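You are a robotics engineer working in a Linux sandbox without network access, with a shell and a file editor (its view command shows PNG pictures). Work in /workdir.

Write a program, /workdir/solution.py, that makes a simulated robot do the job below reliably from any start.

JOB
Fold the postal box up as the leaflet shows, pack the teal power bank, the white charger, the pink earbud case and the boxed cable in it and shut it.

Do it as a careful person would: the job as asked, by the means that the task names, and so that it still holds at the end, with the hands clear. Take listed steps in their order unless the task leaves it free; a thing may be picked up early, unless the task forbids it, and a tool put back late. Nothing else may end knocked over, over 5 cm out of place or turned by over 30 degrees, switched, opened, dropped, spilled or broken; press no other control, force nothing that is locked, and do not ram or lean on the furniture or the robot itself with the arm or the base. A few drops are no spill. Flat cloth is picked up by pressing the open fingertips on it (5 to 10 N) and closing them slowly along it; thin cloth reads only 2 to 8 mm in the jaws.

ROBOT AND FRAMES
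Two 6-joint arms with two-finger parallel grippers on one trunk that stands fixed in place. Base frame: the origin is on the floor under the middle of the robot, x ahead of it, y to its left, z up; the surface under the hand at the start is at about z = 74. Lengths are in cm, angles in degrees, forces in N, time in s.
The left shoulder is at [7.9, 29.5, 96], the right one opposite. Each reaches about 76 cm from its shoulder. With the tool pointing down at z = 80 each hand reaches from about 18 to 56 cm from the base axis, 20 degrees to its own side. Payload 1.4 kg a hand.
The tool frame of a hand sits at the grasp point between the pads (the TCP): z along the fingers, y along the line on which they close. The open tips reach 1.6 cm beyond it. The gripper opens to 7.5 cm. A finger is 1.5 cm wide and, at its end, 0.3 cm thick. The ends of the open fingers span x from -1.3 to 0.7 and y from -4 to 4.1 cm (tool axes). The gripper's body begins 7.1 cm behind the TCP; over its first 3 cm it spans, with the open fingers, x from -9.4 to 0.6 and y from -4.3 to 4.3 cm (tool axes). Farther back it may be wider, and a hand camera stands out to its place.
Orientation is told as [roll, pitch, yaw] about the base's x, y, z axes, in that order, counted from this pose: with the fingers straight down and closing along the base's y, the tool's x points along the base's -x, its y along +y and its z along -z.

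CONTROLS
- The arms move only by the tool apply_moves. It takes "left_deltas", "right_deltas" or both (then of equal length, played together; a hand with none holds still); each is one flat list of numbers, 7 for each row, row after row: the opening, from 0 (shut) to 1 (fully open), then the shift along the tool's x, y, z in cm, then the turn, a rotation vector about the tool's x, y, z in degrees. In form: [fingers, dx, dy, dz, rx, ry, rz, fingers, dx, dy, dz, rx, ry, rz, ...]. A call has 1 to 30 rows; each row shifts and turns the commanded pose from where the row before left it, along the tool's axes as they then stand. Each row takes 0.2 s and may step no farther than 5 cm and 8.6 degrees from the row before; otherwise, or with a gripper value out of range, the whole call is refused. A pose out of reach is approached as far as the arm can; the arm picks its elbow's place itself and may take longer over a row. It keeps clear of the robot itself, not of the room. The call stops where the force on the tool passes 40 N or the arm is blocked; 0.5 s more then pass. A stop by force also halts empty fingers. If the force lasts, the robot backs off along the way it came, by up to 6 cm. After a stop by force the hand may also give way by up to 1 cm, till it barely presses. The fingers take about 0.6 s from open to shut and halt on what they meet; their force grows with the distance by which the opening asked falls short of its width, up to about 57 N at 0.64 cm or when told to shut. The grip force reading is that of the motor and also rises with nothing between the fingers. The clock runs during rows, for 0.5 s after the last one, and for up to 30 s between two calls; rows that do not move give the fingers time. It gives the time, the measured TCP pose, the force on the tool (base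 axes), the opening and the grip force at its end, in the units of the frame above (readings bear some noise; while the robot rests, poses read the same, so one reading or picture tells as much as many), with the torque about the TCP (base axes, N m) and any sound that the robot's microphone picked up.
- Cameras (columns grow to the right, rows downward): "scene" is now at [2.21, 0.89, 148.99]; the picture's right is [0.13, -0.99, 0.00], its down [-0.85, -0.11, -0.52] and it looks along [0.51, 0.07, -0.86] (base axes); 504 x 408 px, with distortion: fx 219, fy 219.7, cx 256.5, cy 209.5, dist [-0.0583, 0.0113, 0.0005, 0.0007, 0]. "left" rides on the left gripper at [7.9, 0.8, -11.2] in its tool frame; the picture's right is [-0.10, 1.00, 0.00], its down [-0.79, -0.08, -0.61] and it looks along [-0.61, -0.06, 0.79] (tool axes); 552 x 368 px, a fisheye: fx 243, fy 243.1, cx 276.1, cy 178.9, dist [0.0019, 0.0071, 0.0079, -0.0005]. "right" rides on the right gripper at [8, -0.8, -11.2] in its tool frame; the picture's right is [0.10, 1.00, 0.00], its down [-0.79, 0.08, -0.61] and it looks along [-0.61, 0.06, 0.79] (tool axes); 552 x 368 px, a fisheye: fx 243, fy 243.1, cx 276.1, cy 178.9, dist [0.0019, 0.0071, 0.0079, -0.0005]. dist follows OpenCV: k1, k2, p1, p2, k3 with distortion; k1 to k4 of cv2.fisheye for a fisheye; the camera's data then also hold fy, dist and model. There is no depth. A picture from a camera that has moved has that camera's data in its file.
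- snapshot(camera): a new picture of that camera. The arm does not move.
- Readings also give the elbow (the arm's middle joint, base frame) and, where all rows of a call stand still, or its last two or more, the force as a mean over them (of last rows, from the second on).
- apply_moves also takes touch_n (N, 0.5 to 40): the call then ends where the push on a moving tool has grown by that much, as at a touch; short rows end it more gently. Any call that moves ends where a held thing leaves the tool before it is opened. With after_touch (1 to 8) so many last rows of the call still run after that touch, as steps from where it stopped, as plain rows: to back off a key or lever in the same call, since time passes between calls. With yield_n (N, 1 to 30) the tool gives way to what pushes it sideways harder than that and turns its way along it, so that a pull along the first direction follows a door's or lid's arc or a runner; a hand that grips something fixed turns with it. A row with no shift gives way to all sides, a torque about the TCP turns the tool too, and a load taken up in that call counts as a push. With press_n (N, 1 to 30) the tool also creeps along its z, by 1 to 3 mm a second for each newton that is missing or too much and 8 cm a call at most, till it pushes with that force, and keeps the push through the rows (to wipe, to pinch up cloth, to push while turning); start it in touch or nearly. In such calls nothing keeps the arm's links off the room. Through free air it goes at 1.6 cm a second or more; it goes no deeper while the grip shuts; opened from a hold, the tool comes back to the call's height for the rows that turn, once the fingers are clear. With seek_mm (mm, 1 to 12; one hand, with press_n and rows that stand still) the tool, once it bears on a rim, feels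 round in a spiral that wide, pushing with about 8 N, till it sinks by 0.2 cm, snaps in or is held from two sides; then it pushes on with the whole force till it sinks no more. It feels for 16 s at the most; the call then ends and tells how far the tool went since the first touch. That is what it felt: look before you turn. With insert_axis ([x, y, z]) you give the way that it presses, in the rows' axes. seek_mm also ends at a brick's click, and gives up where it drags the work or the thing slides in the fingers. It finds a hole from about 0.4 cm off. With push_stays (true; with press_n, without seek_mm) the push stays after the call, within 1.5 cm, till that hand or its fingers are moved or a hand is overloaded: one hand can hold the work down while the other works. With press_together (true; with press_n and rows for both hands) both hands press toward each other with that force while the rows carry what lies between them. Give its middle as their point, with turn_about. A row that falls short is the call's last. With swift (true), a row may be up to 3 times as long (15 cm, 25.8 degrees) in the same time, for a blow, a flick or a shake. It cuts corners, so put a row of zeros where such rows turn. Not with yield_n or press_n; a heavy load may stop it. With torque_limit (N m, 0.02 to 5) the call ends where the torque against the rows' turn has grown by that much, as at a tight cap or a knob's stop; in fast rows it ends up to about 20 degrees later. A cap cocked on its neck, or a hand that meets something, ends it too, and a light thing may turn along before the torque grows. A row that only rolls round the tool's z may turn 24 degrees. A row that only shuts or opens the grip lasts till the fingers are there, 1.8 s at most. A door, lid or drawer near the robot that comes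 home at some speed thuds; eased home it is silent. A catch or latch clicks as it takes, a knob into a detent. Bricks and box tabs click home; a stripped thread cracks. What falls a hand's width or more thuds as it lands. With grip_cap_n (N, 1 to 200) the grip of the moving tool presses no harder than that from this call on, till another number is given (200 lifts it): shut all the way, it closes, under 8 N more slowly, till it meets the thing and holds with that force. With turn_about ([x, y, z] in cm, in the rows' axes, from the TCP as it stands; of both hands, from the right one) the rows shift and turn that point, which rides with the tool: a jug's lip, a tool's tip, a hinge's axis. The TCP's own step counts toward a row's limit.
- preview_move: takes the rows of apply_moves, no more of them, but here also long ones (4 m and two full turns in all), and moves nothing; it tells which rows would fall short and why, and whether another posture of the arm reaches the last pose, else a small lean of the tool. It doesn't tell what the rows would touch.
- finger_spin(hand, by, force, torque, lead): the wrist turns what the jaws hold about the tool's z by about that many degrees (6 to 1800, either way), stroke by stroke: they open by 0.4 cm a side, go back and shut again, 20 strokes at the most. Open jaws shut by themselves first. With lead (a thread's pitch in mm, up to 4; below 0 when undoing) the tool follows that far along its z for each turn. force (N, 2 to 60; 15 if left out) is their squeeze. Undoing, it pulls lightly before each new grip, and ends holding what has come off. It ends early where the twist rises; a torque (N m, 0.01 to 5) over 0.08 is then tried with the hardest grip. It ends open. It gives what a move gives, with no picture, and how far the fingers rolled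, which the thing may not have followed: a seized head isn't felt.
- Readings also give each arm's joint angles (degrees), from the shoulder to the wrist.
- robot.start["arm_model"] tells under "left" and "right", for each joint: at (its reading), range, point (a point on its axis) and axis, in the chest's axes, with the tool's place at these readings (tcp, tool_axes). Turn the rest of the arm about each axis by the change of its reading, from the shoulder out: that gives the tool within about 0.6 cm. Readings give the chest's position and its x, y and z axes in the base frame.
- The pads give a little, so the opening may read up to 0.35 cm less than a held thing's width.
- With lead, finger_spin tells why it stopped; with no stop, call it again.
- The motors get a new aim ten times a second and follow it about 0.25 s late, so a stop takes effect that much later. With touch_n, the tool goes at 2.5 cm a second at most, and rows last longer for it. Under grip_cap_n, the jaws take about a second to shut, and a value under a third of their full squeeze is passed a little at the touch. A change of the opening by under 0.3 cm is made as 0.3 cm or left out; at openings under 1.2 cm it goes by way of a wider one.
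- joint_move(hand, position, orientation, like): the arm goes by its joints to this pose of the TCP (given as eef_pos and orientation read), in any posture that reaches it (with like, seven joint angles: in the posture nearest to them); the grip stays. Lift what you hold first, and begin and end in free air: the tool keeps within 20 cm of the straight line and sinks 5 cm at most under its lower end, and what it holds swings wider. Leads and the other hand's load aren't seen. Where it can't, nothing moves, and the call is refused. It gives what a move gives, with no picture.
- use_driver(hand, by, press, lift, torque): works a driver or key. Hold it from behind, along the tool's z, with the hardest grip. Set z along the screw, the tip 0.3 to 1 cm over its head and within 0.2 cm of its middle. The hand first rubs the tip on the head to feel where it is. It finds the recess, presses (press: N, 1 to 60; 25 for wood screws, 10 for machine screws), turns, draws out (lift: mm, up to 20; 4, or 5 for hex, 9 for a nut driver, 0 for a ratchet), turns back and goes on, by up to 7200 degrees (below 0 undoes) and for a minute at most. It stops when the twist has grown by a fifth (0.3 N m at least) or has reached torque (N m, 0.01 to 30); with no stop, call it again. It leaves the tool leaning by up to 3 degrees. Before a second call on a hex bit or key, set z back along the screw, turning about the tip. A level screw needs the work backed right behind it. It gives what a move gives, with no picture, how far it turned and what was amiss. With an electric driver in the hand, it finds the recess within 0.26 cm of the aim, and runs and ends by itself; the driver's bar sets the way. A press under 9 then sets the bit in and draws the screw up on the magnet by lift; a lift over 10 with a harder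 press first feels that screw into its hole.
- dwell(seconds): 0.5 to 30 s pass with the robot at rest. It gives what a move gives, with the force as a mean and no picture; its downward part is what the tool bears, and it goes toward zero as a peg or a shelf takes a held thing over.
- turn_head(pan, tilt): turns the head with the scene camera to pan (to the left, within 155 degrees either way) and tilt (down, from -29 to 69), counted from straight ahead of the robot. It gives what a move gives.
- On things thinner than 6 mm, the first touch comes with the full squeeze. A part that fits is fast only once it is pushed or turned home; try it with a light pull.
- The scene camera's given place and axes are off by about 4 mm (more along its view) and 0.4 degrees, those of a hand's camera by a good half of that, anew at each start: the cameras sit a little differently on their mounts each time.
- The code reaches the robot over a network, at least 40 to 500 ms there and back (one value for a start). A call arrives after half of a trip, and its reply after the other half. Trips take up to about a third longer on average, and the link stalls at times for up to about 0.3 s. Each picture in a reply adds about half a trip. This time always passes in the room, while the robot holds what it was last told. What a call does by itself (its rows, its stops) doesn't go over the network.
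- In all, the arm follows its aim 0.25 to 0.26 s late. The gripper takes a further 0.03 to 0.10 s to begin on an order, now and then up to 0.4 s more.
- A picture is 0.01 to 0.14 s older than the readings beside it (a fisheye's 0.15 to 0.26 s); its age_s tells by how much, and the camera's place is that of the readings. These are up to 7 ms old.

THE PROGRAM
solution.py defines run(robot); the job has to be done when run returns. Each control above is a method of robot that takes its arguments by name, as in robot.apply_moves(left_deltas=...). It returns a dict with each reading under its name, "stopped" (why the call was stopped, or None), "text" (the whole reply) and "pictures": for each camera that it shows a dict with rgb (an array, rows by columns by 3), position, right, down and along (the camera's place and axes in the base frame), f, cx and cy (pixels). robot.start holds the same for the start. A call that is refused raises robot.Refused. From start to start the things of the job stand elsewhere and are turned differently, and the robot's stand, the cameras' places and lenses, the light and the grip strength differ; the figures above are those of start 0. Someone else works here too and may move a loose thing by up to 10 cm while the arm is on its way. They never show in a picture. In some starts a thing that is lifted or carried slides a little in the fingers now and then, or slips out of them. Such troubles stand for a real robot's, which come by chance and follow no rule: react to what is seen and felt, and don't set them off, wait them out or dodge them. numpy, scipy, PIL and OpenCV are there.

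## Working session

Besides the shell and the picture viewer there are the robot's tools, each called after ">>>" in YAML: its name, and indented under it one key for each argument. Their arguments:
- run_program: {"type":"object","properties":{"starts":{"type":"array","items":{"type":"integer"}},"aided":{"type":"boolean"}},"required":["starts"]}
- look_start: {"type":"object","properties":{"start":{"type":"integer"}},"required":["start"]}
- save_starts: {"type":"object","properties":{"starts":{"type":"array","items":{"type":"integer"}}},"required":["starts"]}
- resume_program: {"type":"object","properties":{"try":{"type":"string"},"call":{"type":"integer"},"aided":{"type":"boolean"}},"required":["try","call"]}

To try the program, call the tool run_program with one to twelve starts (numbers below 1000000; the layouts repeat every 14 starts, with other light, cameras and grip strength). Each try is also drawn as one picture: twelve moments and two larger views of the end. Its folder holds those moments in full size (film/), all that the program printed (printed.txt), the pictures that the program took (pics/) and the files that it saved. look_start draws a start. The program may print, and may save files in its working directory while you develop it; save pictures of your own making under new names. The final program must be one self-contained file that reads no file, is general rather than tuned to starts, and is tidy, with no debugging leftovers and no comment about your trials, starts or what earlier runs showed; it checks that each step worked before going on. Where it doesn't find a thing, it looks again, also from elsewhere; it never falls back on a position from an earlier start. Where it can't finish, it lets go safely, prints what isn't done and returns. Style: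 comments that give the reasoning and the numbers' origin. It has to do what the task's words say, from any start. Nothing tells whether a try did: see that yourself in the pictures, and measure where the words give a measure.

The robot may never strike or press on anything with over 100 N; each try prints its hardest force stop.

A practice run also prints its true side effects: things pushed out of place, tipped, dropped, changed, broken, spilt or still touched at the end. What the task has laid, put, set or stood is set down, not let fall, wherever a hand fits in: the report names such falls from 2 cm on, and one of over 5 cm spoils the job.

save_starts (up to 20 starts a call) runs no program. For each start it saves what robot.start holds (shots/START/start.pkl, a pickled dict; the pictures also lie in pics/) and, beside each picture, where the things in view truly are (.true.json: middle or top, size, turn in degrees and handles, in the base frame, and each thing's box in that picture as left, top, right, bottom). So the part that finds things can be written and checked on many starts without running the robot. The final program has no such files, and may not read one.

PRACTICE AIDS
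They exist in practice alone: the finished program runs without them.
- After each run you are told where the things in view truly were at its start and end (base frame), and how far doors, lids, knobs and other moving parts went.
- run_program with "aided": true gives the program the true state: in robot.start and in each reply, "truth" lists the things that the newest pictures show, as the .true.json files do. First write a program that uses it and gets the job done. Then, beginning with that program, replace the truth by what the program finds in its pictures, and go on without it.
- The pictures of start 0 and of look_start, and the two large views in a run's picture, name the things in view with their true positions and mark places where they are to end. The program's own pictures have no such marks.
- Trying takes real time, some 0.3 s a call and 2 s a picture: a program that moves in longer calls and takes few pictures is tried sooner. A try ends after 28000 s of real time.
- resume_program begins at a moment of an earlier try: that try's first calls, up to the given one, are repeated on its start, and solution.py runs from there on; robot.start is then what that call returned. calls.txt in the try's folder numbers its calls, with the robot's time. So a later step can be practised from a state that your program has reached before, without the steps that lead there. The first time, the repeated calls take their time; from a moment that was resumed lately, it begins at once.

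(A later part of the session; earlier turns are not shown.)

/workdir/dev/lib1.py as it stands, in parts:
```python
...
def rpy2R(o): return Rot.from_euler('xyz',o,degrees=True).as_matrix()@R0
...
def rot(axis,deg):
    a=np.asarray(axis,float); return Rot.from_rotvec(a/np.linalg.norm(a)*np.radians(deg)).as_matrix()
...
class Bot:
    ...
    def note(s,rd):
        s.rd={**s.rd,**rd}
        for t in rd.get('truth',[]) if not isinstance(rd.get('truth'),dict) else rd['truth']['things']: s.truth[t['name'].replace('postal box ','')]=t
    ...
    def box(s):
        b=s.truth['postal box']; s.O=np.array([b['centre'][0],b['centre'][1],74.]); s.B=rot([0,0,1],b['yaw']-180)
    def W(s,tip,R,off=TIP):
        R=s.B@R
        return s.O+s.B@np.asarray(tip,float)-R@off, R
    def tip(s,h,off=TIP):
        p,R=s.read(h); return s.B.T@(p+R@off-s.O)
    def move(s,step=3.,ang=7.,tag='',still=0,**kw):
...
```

```bash
cd /workdir; ls; ls runs dev shots/0 shots/0/pics; cat dev/lib1.py
```

```text
dev
pics
runs
shots
solution.py
start0
tmp
dev:
cam.py
crop.py
dims.py
kin.py
lib0.py
lib1.py

runs:
002_start0
003_start0
004_start0
005_start0
006_start0
007_start0
008_start0
009_start0
010_start0
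011_start0
012_start0
013_start0
014_start0
015_start0
016_start0
017_start0
018_start0
019_start0

shots/0:
pics
start.pkl

shots/0/pics:
000_left.json
000_left.png
000_left.true.json
000_right.json
000_right.png
000_right.true.json
000_scene.json
000_scene.png
000_scene.true.json
import numpy as np
from scipy.spatial.transform import Rotation as Rot
R0=np.diag([-1.,1.,-1.])
def rpy2R(o): return Rot.from_euler('xyz',o,degrees=True).as_matrix()@R0
def R2rpy(R): return Rot.from_matrix(R@R0).as_euler('xyz',degrees=True)
LO=np.array([-148,-88,14,-88,2,-118.]); HI=np.array([173,118,175,88,178,118.])
def ik(side,p,R):
    """joint angles as read, and the reach left (cm)"""
    sg=1 if side=='right' else -1
    z=R[:,2]; W=np.asarray(p,float)-16.63*z-4.4*R[:,0]-np.array([6,-30*sg,96])
    a=np.arctan2(W[1],W[0]); r=np.array([np.cos(a),np.sin(a),0]); t=np.array([-r[1],r[0],0])
    pit=np.arctan2(z@r,z[2])%(2*np.pi); lat=np.arcsin(np.clip(z@t,-1,1))
    x=W@r-2-7.38*np.sin(pit); h=W[2]-7.38*np.cos(pit)
    D=np.hypot(x,h); l1,l2=26.4,25.22
    el=np.arccos(np.clip((D*D-l1*l1-l2*l2)/(2*l1*l2),-1,1))
    q2=np.arctan2(x,h)-np.arctan2(l2*np.sin(el),l1+l2*np.cos(el))
    q3=np.degrees(el)+13.75; q2=np.degrees(q2); q4=np.degrees(pit)-q2-q3
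    n=np.cos(pit)*r-np.sin(pit)*np.array([0,0,1.])
    q6=np.degrees(np.arctan2(n@R[:,1],n@R[:,0]))
    return np.array([sg*np.degrees(a),q2,q3,q4,90-sg*np.degrees(lat),-sg*q6]), l1+l2-D
def margin(side,p,R):
    q,left=ik(side,p,R)
    return min(np.min(q-LO),np.min(HI-q)) if left>0 else left*5
import cv2, pickle, time
np.set_printoptions(suppress=True,linewidth=200)
SIDES=('left','right')
def rot(axis,deg):
    a=np.asarray(axis,float); return Rot.from_rotvec(a/np.linalg.norm(a)*np.radians(deg)).as_matrix()
TIP=np.array([0,0,1.6])
class Bot:
    def __init__(s,robot):
        s.r=robot; s.rd=robot.start; s.cmd={}; s.g={}
        for h in SIDES:
            s.sync(h); s.g[h]=float(np.clip(s.rd[h+'_gripper_width']/7.5,0,1))
        s.truth={}; s.heads=set(); s.note(s.rd)
    def note(s,rd):
        s.rd={**s.rd,**rd}
        for t in rd.get('truth',[]) if not isinstance(rd.get('truth'),dict) else rd['truth']['things']: s.truth[t['name'].replace('postal box ','')]=t
    def read(s,h): return np.array(s.rd[h+'_eef_pos'],float), rpy2R(s.rd[h+'_orientation'])
    def sync(s,h): s.cmd[h]=s.read(h)
    def box(s):
        b=s.truth['postal box']; s.O=np.array([b['centre'][0],b['centre'][1],74.]); s.B=rot([0,0,1],b['yaw']-180)
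    def W(s,tip,R,off=TIP):
        R=s.B@R
        return s.O+s.B@np.asarray(tip,float)-R@off, R
    def tip(s,h,off=TIP):
        p,R=s.read(h); return s.B.T@(p+R@off-s.O)
    def move(s,step=3.,ang=7.,tag='',still=0,**kw):
        paths={h:kw.pop(h) for h in SIDES if h in kw}
        paths={h:(w if isinstance(w,list) else [w]) for h,w in paths.items()}
        rows={h:[] for h in paths}; poses={h:[] for h in paths}
        for k in range(max(len(w) for w in paths.values())):
            n=1; seg={}
            for h,w in paths.items():
                wp=w[min(k,len(w)-1)]; p,R=s.cmd[h]
                if len(wp)>2: s.g[h]=wp[2]
                rv=Rot.from_matrix(R.T@wp[1]).as_rotvec(); d=wp[0]-p; seg[h]=(d,rv)
                n=max(n,int(np.ceil(max(np.linalg.norm(d)/step,np.degrees(np.linalg.norm(rv))/ang)-1e-6)))
            for h,(d,rv) in seg.items():
                dR=Rot.from_rotvec(rv/n).as_matrix()
                for i in range(n):
                    p,R=s.cmd[h]; rows[h].append([s.g[h],*(R.T@d/n),*np.degrees(rv/n)])
                    s.cmd[h]=(p+d/n,R@dR); poses[h].append(s.cmd[h])
        for h in paths:
            m=min(margin(h,*q) for q in poses[h])
            if m<1: print('!! reach',tag,h,round(m,1))
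            rows[h]+=[[s.g[h],0,0,0,0,0,0]]*still
        N=len(next(iter(rows.values())))
        for i in range(0,N,30):
            rd=s.r.apply_moves(**{h+'_deltas':[float(v) for r in rows[h][i:i+30] for v in r] for h in rows},**kw)
            s.note(rd)
            head=rd['text'].split('clock:')[0].strip()
            if head and not rd['stopped'] and not head.startswith('ran') and head not in s.heads: s.heads.add(head); print('   TEXT',head[:300])
            if rd['stopped']:
                for h in paths: s.sync(h)
                break
        if tag or (rd['stopped'] and 'as much as was asked' not in rd['stopped']): s.log(tag,paths)
        return rd
    def log(s,tag,hs=SIDES):
        rd=s.rd; out=f"{tag} t={rd['clock']}"
        for h in hs:
            p,R=s.cmd[h]
            out+=f" | {h[0]} cmd {(s.B.T@(p+R@TIP-s.O)).round(2)} tip {s.tip(h).round(2)} F {rd[h+'_ft_force']} w {rd[h+'_gripper_width']}"
        extra=[l for l in rd['text'].split('\n') if 'sound' in l or 'hear' in l or 'short' in l]
        print(out,(rd['stopped'] or '').replace('the force on the tool changed by as much as was asked','touch').split('; the commanded pose now')[0],*extra)
    def angles(s,tag='',cam=None):
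        if cam: s.note(s.r.snapshot(camera=cam))
        b=s.truth['postal box']
        print('   ',tag,'box',b['centre'],b['yaw'],'tilt',b['tilt'],{n.replace('right','R').replace('left','L'):t['now'] for n,t in s.truth.items() if 'now' in t and abs(t['now'])>0.4})
```

View /workdir/start0/pics/000_scene.png

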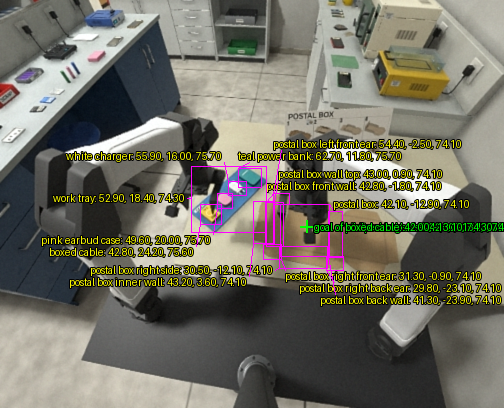

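```bash
cd /workdir; ls tmp pics runs/017_start0 runs/017_start0/film runs/003_start0/pics runs/002_start0/pics; cat solution.py | sed -n 95,200p; cat shots/0/pics/000_scene.true.json | head -c 5000
```

```text
pics:

runs/002_start0/pics:
000_left.json
000_left.png
000_right.json
000_right.png
000_scene.json
000_scene.png
004_scene.json
004_scene.png
006_scene.json
006_scene.png
008_right.json
008_right.png
010_right.json
010_right.png
013_right.json
013_right.png

runs/003_start0/pics:
000_left.json
000_left.png
000_right.json
000_right.png
000_scene.json
000_scene.png
003_right.json
003_right.png
006_right.json
006_right.png
008_right.json
008_right.png
010_right.json
010_right.png
013_right.json
013_right.png
016_right.json
016_right.png
019_right.json
019_right.png
021_right.json
021_right.png
024_right.json
024_right.png
026_right.json
026_right.png
029_right.json
029_right.png

runs/017_start0:
calls.txt
film
film.png
pics
printed.txt
solution.py

runs/017_start0/film:
00_29s.png
01_40s.png
02_47s.png
03_60s.png
04_72s.png
05_84s.png
06_91s.png
07_108s.png
08_128s.png
09_145s.png
10_154s.png
11_169s.png

tmp:
all0.png
all1.png
l1.png
l2.png
o.png
s0_left.png
s0_right.png
s0_scene.png
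        print(tag,b.tip('right',np.array([0,w/2,1.6])).round(1),'F',rd['right_ft_force'],'a',b.truth['right side']['now'],b.truth['postal box']['centre'][:2],rd['left_ft_force'][2])
    b.move(right=[b.W([-16,-5,5],RR(-25)),b.W([-16,-5,1.2],RR(-25))],step=1)
    def arc(a,r): return [-8.6-r*np.cos(np.radians(a)),-5,0.3+r*np.sin(np.radians(a))]
    for u,z in [(-12.5,1),(-11.5,1.5),(-10.5,2.2),(-9.5,2.5),(-9,2.2)]:
        b.move(right=b.W([u,-5,z],RR(-25)),step=0.4); st('lvl')
    for top in [95,115,140,165,185]:
        b.move(right=[b.W(arc(a,min(3.3,1.0+a/60)),RR(-25)) for a in np.arange(70,top+1,5)],step=0.5); st(f'top{top}')
        if top in (115,185): b.angles('','right')
        b.move(right=[b.W(arc(a,min(3.3,1.0+a/60)),RR(-25)) for a in np.arange(top,29,-10)]+[b.W([-14,-5,1.0],RR(-25))],step=0.7); a1=b.truth['right side']['now']
        b.note(robot.dwell(seconds=4)); print('  rest',a1,b.truth['right side']['now'])
    b.note(robot.dwell(seconds=30)); print('  rest',b.truth['right side']['now'])
    b.note(robot.dwell(seconds=30)); print('  rest',b.truth['right side']['now'])
{"time_s": 0.0, "things": [{"name": "postal box", "centre": [42.1, -12.9, 74.1], "size": [18.3, 17.3, 0.3], "yaw": 176.0, "tilt": 0, "foot_top_z": [74.0, 74.3], "box": [280, 204, 329, 256]}, {"name": "teal power bank", "centre": [62.7, 11.8, 75.7], "size": [5.6, 9.2, 2.0], "yaw": 148.0, "tilt": 0, "foot_top_z": [74.7, 76.7], "box": [238, 168, 261, 187]}, {"name": "postal box inside", "top": [42.0, -13.1, 74.3], "size": [15.6, 13.6], "yaw": 176.0}, {"name": "white charger", "centre": [55.9, 16.0, 75.7], "size": [3.6, 7.4, 2.0], "yaw": 148.0, "tilt": 0, "foot_top_z": [74.7, 76.7], "box": [228, 181, 246, 195]}, {"name": "pink earbud case", "centre": [49.6, 20.0, 75.7], "size": [4.4, 5.6, 2.1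], "yaw": 148.0, "tilt": 0, "foot_top_z": [74.7, 76.8], "box": [217, 193, 232, 208]}, {"name": "boxed cable", "centre": [42.8, 24.2, 75.6], "size": [4.8, 7.0, 1.8], "yaw": 148.0, "tilt": 0, "foot_top_z": [74.7, 76.5], "box": [200, 204, 221, 224]}, {"name": "postal box right side", "centre": [30.5, -12.1, 74.1], "moves": "turns", "axis": [0.07, 1.0, 0.0], "pivot": [32.9, -12.2, 74.1], "now": 0.0, "shut_open": [90.0, 0.0], "box": [279, 246, 327, 268]}, {"name": "postal box right front ear", "centre": [31.3, -0.9, 74.1], "handles": [[31.9, 1.4, 74.1]], "moves": "turns", "axis": [1.0, -0.07, 0.0], "pivot": [31.1, -3.8, 74.1], "now": -0.0, "shut_open": [90.0, 0.0], "box": [263, 244, 281, 259]}, {"name": "postal box front wall", "centre": [42.8, -1.8, 74.1], "moves": "turns", "axis": [1.0, -0.07, 0.0], "pivot": [42.7, -4.3, 74.1], "now": -0.0, "shut_open": [90.0, 0.0], "box": [266, 202, 283, 246]}, {"name": "postal box wall top", "centre": [43.0, 0.9, 74.1], "moves": "turns", "axis": [1.0, -0.07, 0.0], "pivot": [43.0, 0.5, 74.1], "now": -0.0, "shut_open": [90.0, 0.0], "box": [265, 202, 274, 243]}, {"name": "postal box inner wall", "centre": [43.2, 3.6, 74.1], "handles": [[43.3, 5.1, 74.1]], "moves": "turns", "axis": [1.0, -0.07, 0.0], "pivot": [43.1, 1.2, 74.1], "now": 0.0, "shut_open": [90.0, 0.0], "box": [253, 201, 273, 243]}, {"name": "postal box right back ear", "centre": [29.8, -23.1, 74.1], "handles": [[30.0, -25.1, 74.1]], "moves": "turns", "axis": [-1.0, 0.07, 0.0], "pivot": [29.9, -20.4, 74.1], "now": 0.0, "shut_open": [90.0, 0.0], "box": [326, 256, 343, 270]}, {"name": "postal box back wall", "centre": [41.3, -23.9, 74.1], "moves": "turns", "axis": [-1.0, 0.07, 0.0], "pivot": [41.4, -21.5, 74.1], "now": -0.0, "shut_open": [90.0, 0.0], "box": [328, 211, 342, 257]}, {"name":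 "work tray", "centre": [52.9, 18.4, 74.3], "size": [32.0, 14.0, 0.7], "yaw": 148.0, "tilt": 0, "foot_top_z": [74.0, 74.7], "box": [191, 166, 266, 232]}, {"name": "postal box left side", "centre": [53.6, -13.7, 74.1], "moves": "turns", "axis": [-0.07, -1.0, 0.0], "pivot": [51.2, -13.6, 74.1], "now": 0.0, "shut_open": [90.0, 0.0]}, {"name": "postal box left front ear", "centre": [54.4, -2.5, 74.1], "handles": [[53.6, -0.2, 74.1]], "moves": "turns", "axis": [1.0, -0.07, 0.0], "pivot": [54.2, -5.4, 74.1], "now": -0.0, "shut_open": [90.0, 0.0], "box": [273, 193, 289, 204]}]}
```

View /workdir/tmp/l1.png

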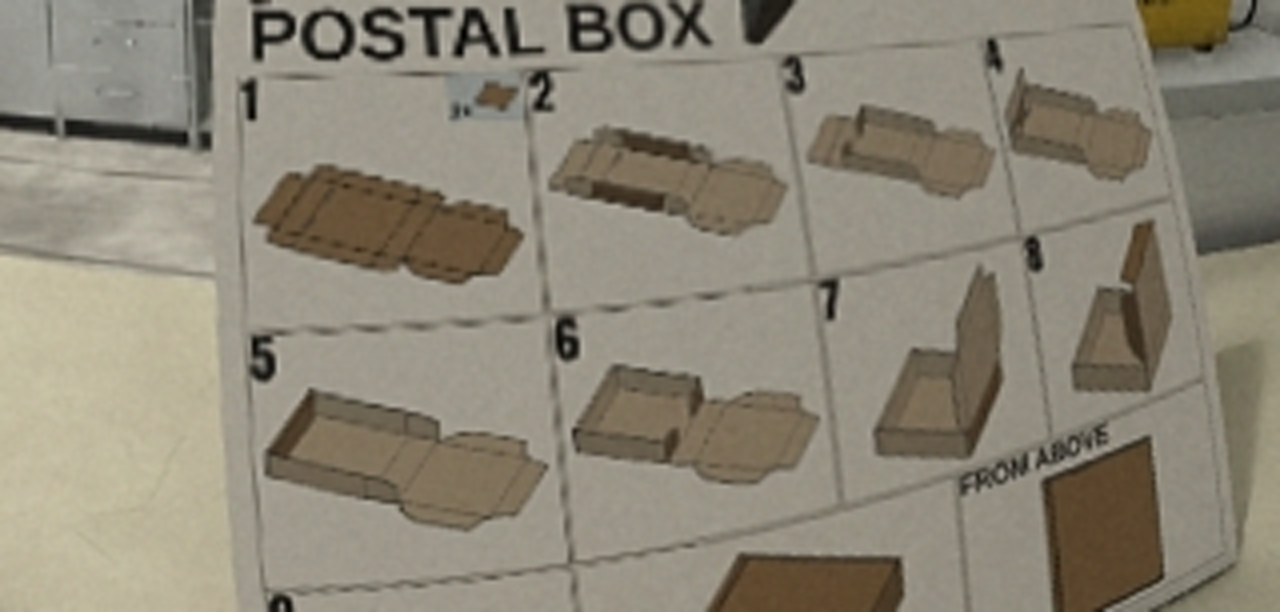

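View /workdir/tmp/l2.png

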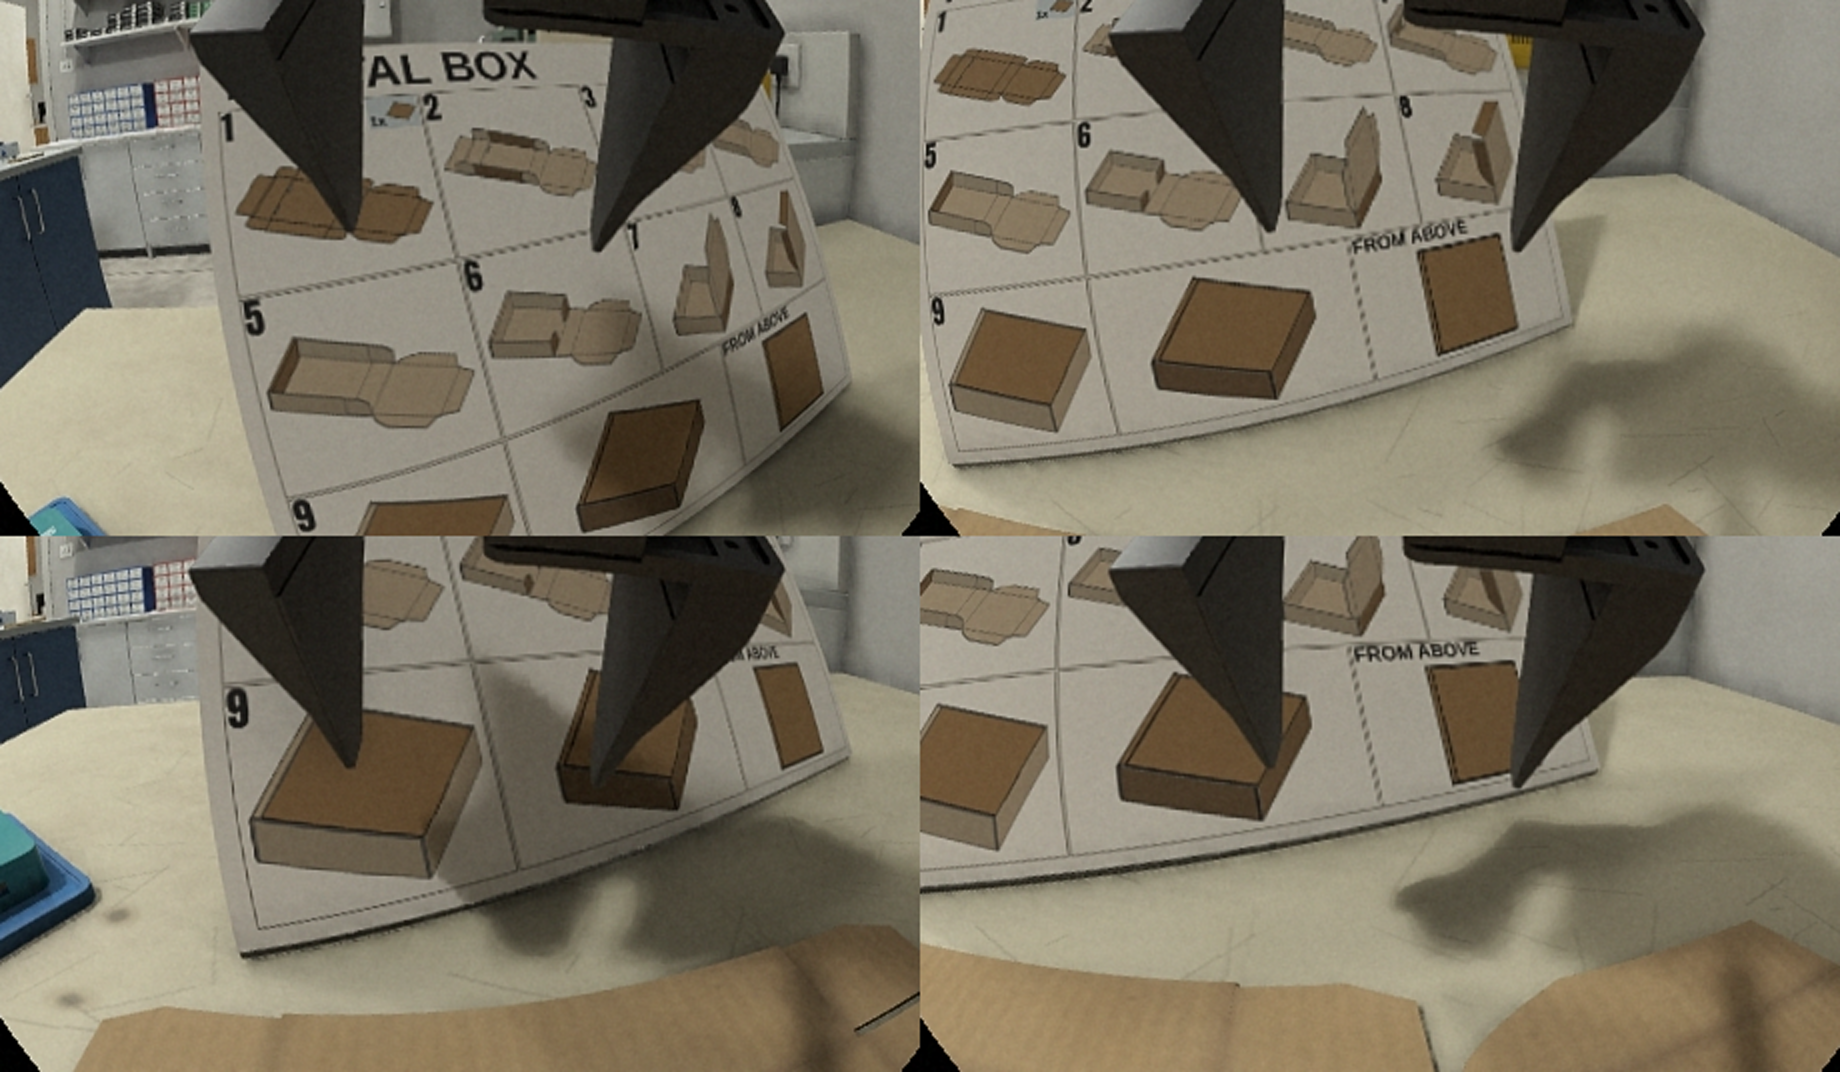

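View /workdir/runs/017_start0/film.png

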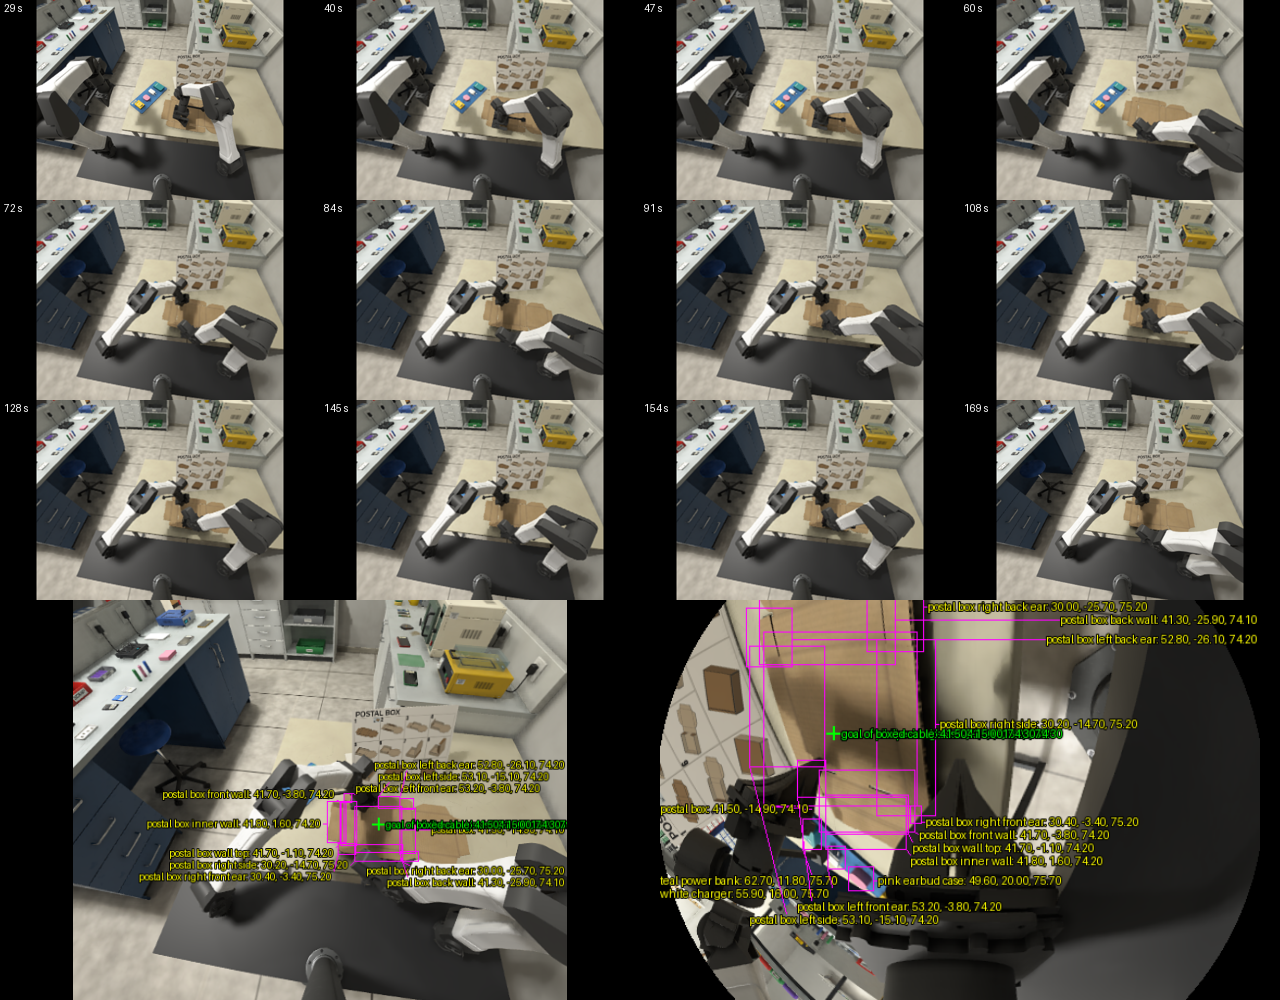

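```bash
cd /workdir; sed -n 80,130p runs/017_start0/solution.py; tail -12 runs/017_start0/printed.txt | cut -c1-250; sed -n 28,40p runs/017_start0/calls.txt | cut -c1-200; sed -n 80,100p solution.py
```

```text
        rd=s.rd; out=f"{tag} t={rd['clock']}"
        for h in hs:
            p,R=s.cmd[h]
            out+=f" | {h[0]} cmd {(s.B.T@(p+R@TIP-s.O)).round(2)} tip {s.tip(h).round(2)} F {rd[h+'_ft_force']} w {rd[h+'_gripper_width']}"
        extra=[l for l in rd['text'].split('\n') if 'sound' in l or 'hear' in l or 'short' in l]
        print(out,(rd['stopped'] or '').replace('the force on the tool changed by as much as was asked','touch').split('; the commanded pose now')[0],*extra)
    def angles(s,tag='',cam=None):
        if cam: s.note(s.r.snapshot(camera=cam))
        b=s.truth['postal box']
        print('   ',tag,'box',b['centre'],b['yaw'],'tilt',b['tilt'],{n.replace('right','R').replace('left','L'):t['now'] for n,t in s.truth.items() if 'now' in t and abs(t['now'])>0.4})
def run(robot):
    b=Bot(robot); b.g['right']=1; b.note(robot.snapshot(camera='right')); b.box()
    def RR(lean): return rot([0,1,0],lean)@rpy2R([0,0,90])
    def st(tag):
        rd=b.rd; w=rd['right_gripper_width']
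        print(tag,b.tip('right',np.array([0,w/2,1.6])).round(1),'F',rd['right_ft_force'],'w',w,rd['right_grip_force'],'a',b.truth['right side']['now'],b.truth['postal box']['centre'][:2])
    b.move(right=b.W([-10.3,0,5],RR(3)))
    b.move(right=b.W([-10.3,0,1.2],RR(3)))
    b.move(right=b.W([-10.3,0,-0.6],RR(3)),step=0.2); st('press')
    b.move(right=(*b.cmd['right'],0.0),grip_cap_n=9,still=8); st('squeeze')
    w=b.rd['right_gripper_width']; A=np.array([0,-w/2,1.6])
    p,R=b.cmd['right']; a=b.B.T@(p+R@A-b.O)
    for d in [10,20,30,40]:
        b.move(right=b.W(a-[0,0,d*0.015],RR(3+d),A),ang=1.5); st(f'lean{d}')
    b.move(right=[(b.cmd['right'][0]+[0,0,1],b.cmd['right'][1],1),(b.cmd['right'][0]+[0,0,6],b.cmd['right'][1],1)],still=4); st('open')
    b.box()
    RL=rot([1,0,0],-35)@rpy2R([0,0,-90])
    b.move(right=(*b.W([-17,-3,7],RR(-20)),0),grip_cap_n=200)
    b.move(left=(*b.W([5,5,8],RL),0))
    b.move(left=b.W([5,5,1.5],RL))
    b.move(left=b.W([5,5,0.2],RL),step=0.3)
    b.move(left=b.cmd['left'],still=6,press_n=15,push_stays=True,insert_axis=[float(v) for v in b.cmd['left'][1].T@[0,0,-1]],tag='press')
    b.move(right=b.W([-16,-5,0.25],RR(-25)))
    def arc(a,r): return [-8.7-r*np.cos(np.radians(a)),-5,0.25+r*np.sin(np.radians(a))]
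    for top in [70,95,120,150,175]:
        a0=max(0,b.truth['right side']['now']-50)
        b.move(right=[b.W(arc(a0,6.5),RR(-25)),b.W(arc(a0,3.3),RR(-25))],step=0.7)
        b.move(right=[b.W(arc(a,3.3),RR(-25)) for a in np.arange(a0,top+1,5)],step=0.5); st(f'top{top}')
        if top in (120,175): b.angles('','right')
        b.move(right=[b.W(arc(a,3.3+(top-a)*0.03),RR(-25)) for a in np.arange(top,max(top*0.3-10,0)-1,-5)],step=0.5); st('  back')
        b.note(robot.dwell(seconds=4)); print('  wait',b.truth['right side']['now'])
        p=b.tip('right'); b.move(right=b.W([-16,-5,p[2]],RR(-25)))
  wait 25.5
top120 [-7.3 -5.1  3. ] F [-0.6, -0.2, 0.7] w 0.0 0.2 a 25.4 [41.4, -14.8]
     box [41.4, -14.8, 74.1] 178.0 tilt 0 {'R side': 25.4, 'L side': 1.3, 'L back ear': 0.8}
  back [-14.1  -4.9   3.2] F [0.9, 0.5, 0.0] w 0.0 0.1 a 25.4 [41.4, -14.8]
  wait 25.4
top150 [-5.9 -5.1  1.8] F [-1.0, 0.1, 0.7] w 0.0 0.0 a 25.4 [41.5, -14.9]
  back [-14.3  -4.9   4.1] F [0.2, 0.4, 0.9] w 0.0 0.1 a 25.4 [41.5, -14.9]
  wait 25.4
top175 [-5.5 -5.1  0.4] F [-0.6, 0.4, 1.3] w 0.0 0.1 a 25.5 [41.5, -14.9]
     box [41.5, -14.9, 74.1] 179.0 tilt 0 {'R side': 25.5, 'L side': 1.3, 'L back ear': 0.8}
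  back [-13.8  -4.9   5.2] F [0.5, 0.7, 0.5] w 0.0 0.0 a 25.4 [41.5, -14.9]
  wait 25.4
28 54.1 s apply_moves
29 56.2 s apply_moves
30 57.2 s apply_moves
31 59.7 s apply_moves
32 63.7 s apply_moves
33 64.9 s apply_moves
34 66.5 s apply_moves
35 68.6 s apply_moves
36 69.7 s apply_moves
37 72.0 s apply_moves
38 75.6 s apply_moves
39 78.8 s apply_moves
40 83.4 s dwell
        rd=s.rd; out=f"{tag} t={rd['clock']}"
        for h in hs:
            p,R=s.cmd[h]
            out+=f" | {h[0]} cmd {(s.B.T@(p+R@TIP-s.O)).round(2)} tip {s.tip(h).round(2)} F {rd[h+'_ft_force']} w {rd[h+'_gripper_width']}"
        extra=[l for l in rd['text'].split('\n') if 'sound' in l or 'hear' in l or 'short' in l]
        print(out,(rd['stopped'] or '').replace('the force on the tool changed by as much as was asked','touch').split('; the commanded pose now')[0],*extra)
    def angles(s,tag='',cam=None):
        if cam: s.note(s.r.snapshot(camera=cam))
        b=s.truth['postal box']
        print('   ',tag,'box',b['centre'],b['yaw'],'tilt',b['tilt'],{n.replace('right','R').replace('left','L'):t['now'] for n,t in s.truth.items() if 'now' in t and abs(t['now'])>0.4})
def run(robot):
    b=Bot(robot); b.g['right']=0; b.note(robot.snapshot(camera='right')); b.box()
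    def RR(lean): return rot([0,1,0],lean)@rpy2R([0,0,90])
    def st(tag):
        rd=b.rd; w=rd['right_gripper_width']
        print(tag,b.tip('right',np.array([0,w/2,1.6])).round(1),'F',rd['right_ft_force'],'a',b.truth['right side']['now'],b.truth['postal box']['centre'][:2],rd['left_ft_force'][2])
    b.move(right=[b.W([-16,-5,5],RR(-25)),b.W([-16,-5,1.2],RR(-25))],step=1)
    def arc(a,r): return [-8.6-r*np.cos(np.radians(a)),-5,0.3+r*np.sin(np.radians(a))]
    for u,z in [(-12.5,1),(-11.5,1.5),(-10.5,2.2),(-9.5,2.5),(-9,2.2)]:
        b.move(right=b.W([u,-5,z],RR(-25)),step=0.4); st('lvl')
    for top in [95,115,140,165,185]:
```

```bash
cd /workdir; cat dev/lib1.py > solution.py; cat >> solution.py <<'EOF'
def run(robot):
    b=Bot(robot); b.g['right']=0; b.note(robot.snapshot(camera='right')); b.box()
    def RR(lean): return rot([0,1,0],lean)@rpy2R([0,0,90])
    def st(tag):
        rd=b.rd; w=rd['right_gripper_width']
        print(tag,b.tip('right').round(1),'F',rd['right_ft_force'],'a',b.truth['right side']['now'],b.truth['postal box']['centre'][:2])
    R=RR(-20)
    b.move(right=[b.W([-16,-5,5],R),b.W([-16,-5,0.7],R)],step=1)
    b.move(right=b.W([-12.5,-5,0.7],R),step=0.3,still=2); st('edge')
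    p0=b.tip('right'); c0=np.array([-12.5,-5,0.7]); a0=np.radians(b.truth['right side']['now'])
    def arc(a):
        a=np.radians(a); return c0+4.9*np.array([np.cos(a0)-np.cos(a),0,np.sin(a)-np.sin(a0)])
    for a in (35,45,55,65,75):
        b.move(right=b.W(arc(a),R),step=0.3); st(f'arc{a}')
    def arc2(a,r): return [-8.8-r*np.cos(np.radians(a)),-5,0.4+r*np.sin(np.radians(a))]
    for top in [80,95,110,125,140,160,180]:
        b.move(right=[b.W(arc2(a,3.3),R) for a in np.arange(min(top,85),top+1,5)],step=0.5); st(f'top{top}')
        b.move(right=[b.W(arc2(a,3.3),R) for a in np.arange(top,34,-10)],step=0.7); a1=b.truth['right side']['now']
        b.note(robot.dwell(seconds=3)); print('  rest',a1,b.truth['right side']['now'])
    b.note(robot.dwell(seconds=30)); print('  rest',b.truth['right side']['now'])
EOF
```

```text
(no output)
```

>>> resume_program:
  try: "runs/017_start0"
  call: 35
  aided: true

```text
start 0: the program ran to its end; ended at 179 s after 30 calls; force stops 0; side effects: return box is still touched; picture: runs/020_start0/film.png
truly, at the start (base frame, cm): postal box middle [42.1, -12.9, 74.1], turned 176.0 degrees; teal power bank middle [62.7, 11.8, 75.7], turned 148.0 degrees; postal box inside top [42.0, -13.1, 74.3], turned 176.0 degrees; white charger middle [55.9, 16.0, 75.7], turned 148.0 degrees; pink earbud case middle [49.6, 20.0, 75.7], turned 148.0 degrees; boxed cable middle [42.8, 24.2, 75.6], turned 148.0 degrees; postal box right side middle [30.5, -12.1, 74.1], turned to 0.0 degrees (shut 90.0, open 0.0); postal box right front ear middle [31.3, -0.9, 74.1], turned to -0.0 degrees (shut 90.0, open 0.0); postal box front wall middle [42.8, -1.8, 74.1], turned to -0.0 degrees (shut 90.0, open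 0.0); postal box wall top middle [43.0, 0.9, 74.1], turned to -0.0 degrees (shut 90.0, open 0.0); postal box inner wall middle [43.2, 3.6, 74.1], turned to 0.0 degrees (shut 90.0, open 0.0); postal box right back ear middle [29.8, -23.1, 74.1], turned to 0.0 degrees (shut 90.0, open 0.0); postal box back wall middle [41.3, -23.9, 74.1], turned to -0.0 degrees (shut 90.0, open 0.0); work tray middle [52.9, 18.4, 74.3], turned 148.0 degrees; postal box left side middle [53.6, -13.7, 74.1], turned to 0.0 degrees (shut 90.0, open 0.0); postal box left front ear middle [54.4, -2.5, 74.1], turned to -0.0 degrees (shut 90.0, open 0.0)
truly, at the end (base frame, cm): postal box middle [41.5, -15.5, 74.1], turned -180.0 degrees; postal box inside top [41.5, -15.7, 74.3], turned -180.0 degrees; white charger middle [55.9, 16.0, 75.7], turned 148.0 degrees; postal box right side middle [30.2, -15.5, 75.2], turned to 24.7 degrees (shut 90.0, open 0.0); postal box front wall middle [41.5, -4.4, 74.2], turned to 0.1 degrees (shut 90.0, open 0.0); postal box left front ear middle [53.0, -4.2, 74.2], turned to 0.1 degrees (shut 90.0, open 0.0); postal box wall top middle [41.5, -1.7, 74.2], turned to -0.0 degrees (shut 90.0, open 0.0); postal box left side middle [53.1, -15.5, 74.2], turned to 0.3 degrees (shut 90.0, open 0.0); postal box right back ear middle [30.2, -26.5, 75.2], turned to 0.0 degrees (shut 90.0, open 0.0); postal box inner wall middle [41.5, 1.0, 74.2], turned to -0.0 degrees (shut 90.0, open 0.0); postal box right front ear middle [30.1, -4.3, 75.2], turned to -0.0 degrees (shut 90.0, open 0.0); postal box back wall middle [41.5, -26.6, 74.1], turned to 0.0 degrees (shut 90.0, open 0.0); postal box left back ear middle [53.1, -26.5, 74.2], turned to 0.8 degrees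 (shut 90.0, open 0.0); postal box right lid wing middle [31.0, -37.5, 74.2], turned to 0.1 degrees (shut 90.0, open 0.0); postal box lid middle [41.6, -37.1, 74.2], turned to -0.0 degrees (shut 90.0, open 0.0); work tray middle [52.9, 18.4, 74.3], turned 148.0 degrees
truly, parts that move: postal box right side turns from 90 (shut) to 0 (open) degrees: 0 at the start, 0 to 51.7 on the way, 24.7 at the end; postal box right front ear turns from 90 (shut) to 0 (open) degrees: -0 at the start, -0 to -0 on the way, -0 at the end; postal box front wall turns from 90 (shut) to 0 (open) degrees: -0 at the start, -0 to 0.1 on the way, 0.1 at the end; postal box wall top turns from 90 (shut) to 0 (open) degrees: -0 at the start, -0 to -0 on the way, -0 at the end; postal box inner wall turns from 90 (shut) to 0 (open) degrees: 0 at the start, 0 to 0 on the way, -0 at the end; postal box right back ear turns from 90 (shut) to 0 (open) degrees: 0 at the start, 0 to 0 on the way, 0 at the end; postal box back wall turns from 90 (shut) to 0 (open) degrees: -0 at the start, -0 to -0 on the way, 0 at the end; postal box left side turns from 90 (shut) to 0 (open) degrees: 0 at the start, 0 to 0.3 on the way, 0.3 at the end
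edge [-12.8  -5.5   0.7] F [-2.6, -0.4, 1.3] a 22.4 [40.6, -14.3]
arc35 [-12.4  -5.6   1.5] F [-1.5, -0.9, -2.5] a 31.3 [40.6, -14.4]
arc45 [-12.   -5.7   2.1] F [-1.8, -0.7, -2.6] a 37.9 [40.7, -14.5]
arc55 [-11.6  -6.    2.7] F [-2.4, -1.1, -2.0] a 42.6 [40.9, -14.7]
arc65 [-11.1  -6.2   3. ] F [-2.5, -0.9, -2.9] a 47.5 [41.0, -14.8]
arc75 [-10.6  -6.5   3.3] F [-5.0, -2.5, -0.3] a 51.7 [41.2, -15.0]
top80 [-9.6 -5.4  3.6] F [0.6, 0.3, -1.1] a 24.8 [41.4, -15.2]
  rest 24.8 24.8
top95 [-8.4 -5.3  3.9] F [-1.2, -0.7, -0.2] a 24.8 [41.5, -15.3]
  rest 24.8 24.8
top110 [-7.6 -5.4  3.7] F [-0.3, 0.9, 1.0] a 24.8 [41.5, -15.3]
  rest 24.8 24.8
top125 [-6.9 -5.4  3.3] F [-0.4, -0.2, -0.7] a 24.8 [41.5, -15.3]
  rest 24.8 24.8
top140 [-6.2 -5.4  2.7] F [0.0, -1.3, 0.8] a 24.8 [41.5, -15.3]
  rest 24.8 24.7
top160 [-5.5 -5.4  1.6] F [-0.2, -0.3, 0.3] a 24.7 [41.5, -15.4]
  rest 24.7 24.7
top180 [-5.3 -5.4  0.6] F [-1.1, 0.3, 0.0] a 24.7 [41.5, -15.4]
  rest 24.7 24.7
  rest 24.7
```

```bash
cd /workdir; cat dev/lib1.py > solution.py; cat >> solution.py <<'EOF'
def run(robot):
    b=Bot(robot); b.g['right']=0; b.note(robot.snapshot(camera='right')); b.box()
    def RR(lean): return rot([0,1,0],lean)@rpy2R([0,0,90])
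    def st(tag):
        rd=b.rd; w=rd['right_gripper_width']
        print(tag,b.tip('right').round(1),'F',rd['right_ft_force'],'w',w,'a',b.truth['right side']['now'],b.truth['postal box']['centre'][:2])
    R=RR(-33)
    Bf=np.array([0,1.5,1.6])
    b.move(right=[(*b.W([-16,-3,5],R,Bf),0.4),b.W([-15,-3,0.3],R,Bf)],step=1)
    b.move(right=b.W([-12.3,-3,0.3],R,Bf),step=0.4,still=2); st('edge')
    def pose(a,r=2.0,ex=0): 
        return b.W([-8.9-r*np.cos(np.radians(a)),-3,0.3+ex+r*np.sin(np.radians(a))],RR(a-90))
    p,Rr=pose(57,2.3)
    for k in (0.33,0.66,1):
        b.move(right=(b.cmd['right'][0]*(1-k)+p*k,Rr,0.4*(1-k)),step=0.3,grip_cap_n=25,still=3); st('close')
    for a in (75,90,105):
        b.move(right=[pose(x,2.3) for x in np.arange(a-15,a+1,5)],ang=3); st(f'roll{a}')
    b.move(right=(*b.cmd['right'],0.9),still=5); st('open')
    b.move(right=(b.cmd['right'][0]+[0,0,7],b.cmd['right'][1]),still=2); st('up'); b.box()
    R=RR(-10)
    b.move(right=[(*b.W([-15,-4,7],R),0),b.W([-14,-4,2],R)],grip_cap_n=200)
    def arc2(a,r): return [-8.9-r*np.cos(np.radians(a)),-4,0.3+r*np.sin(np.radians(a))]
    for top in [120,135,150,165,180]:
        b.move(right=[b.W(arc2(a,2.8),R) for a in np.arange(60,top+1,10)]+[b.W(arc2(top,2.8),R)],step=0.5); st(f'top{top}')
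        b.move(right=[b.W(arc2(a,2.8),R) for a in np.arange(top,34,-10)],step=0.7); a1=b.truth['right side']['now']
        b.note(robot.dwell(seconds=3)); print('  rest',a1,b.truth['right side']['now'])
    b.note(robot.dwell(seconds=30)); print('  rest',b.truth['right side']['now'])
EOF
```

```text
(no output)
```

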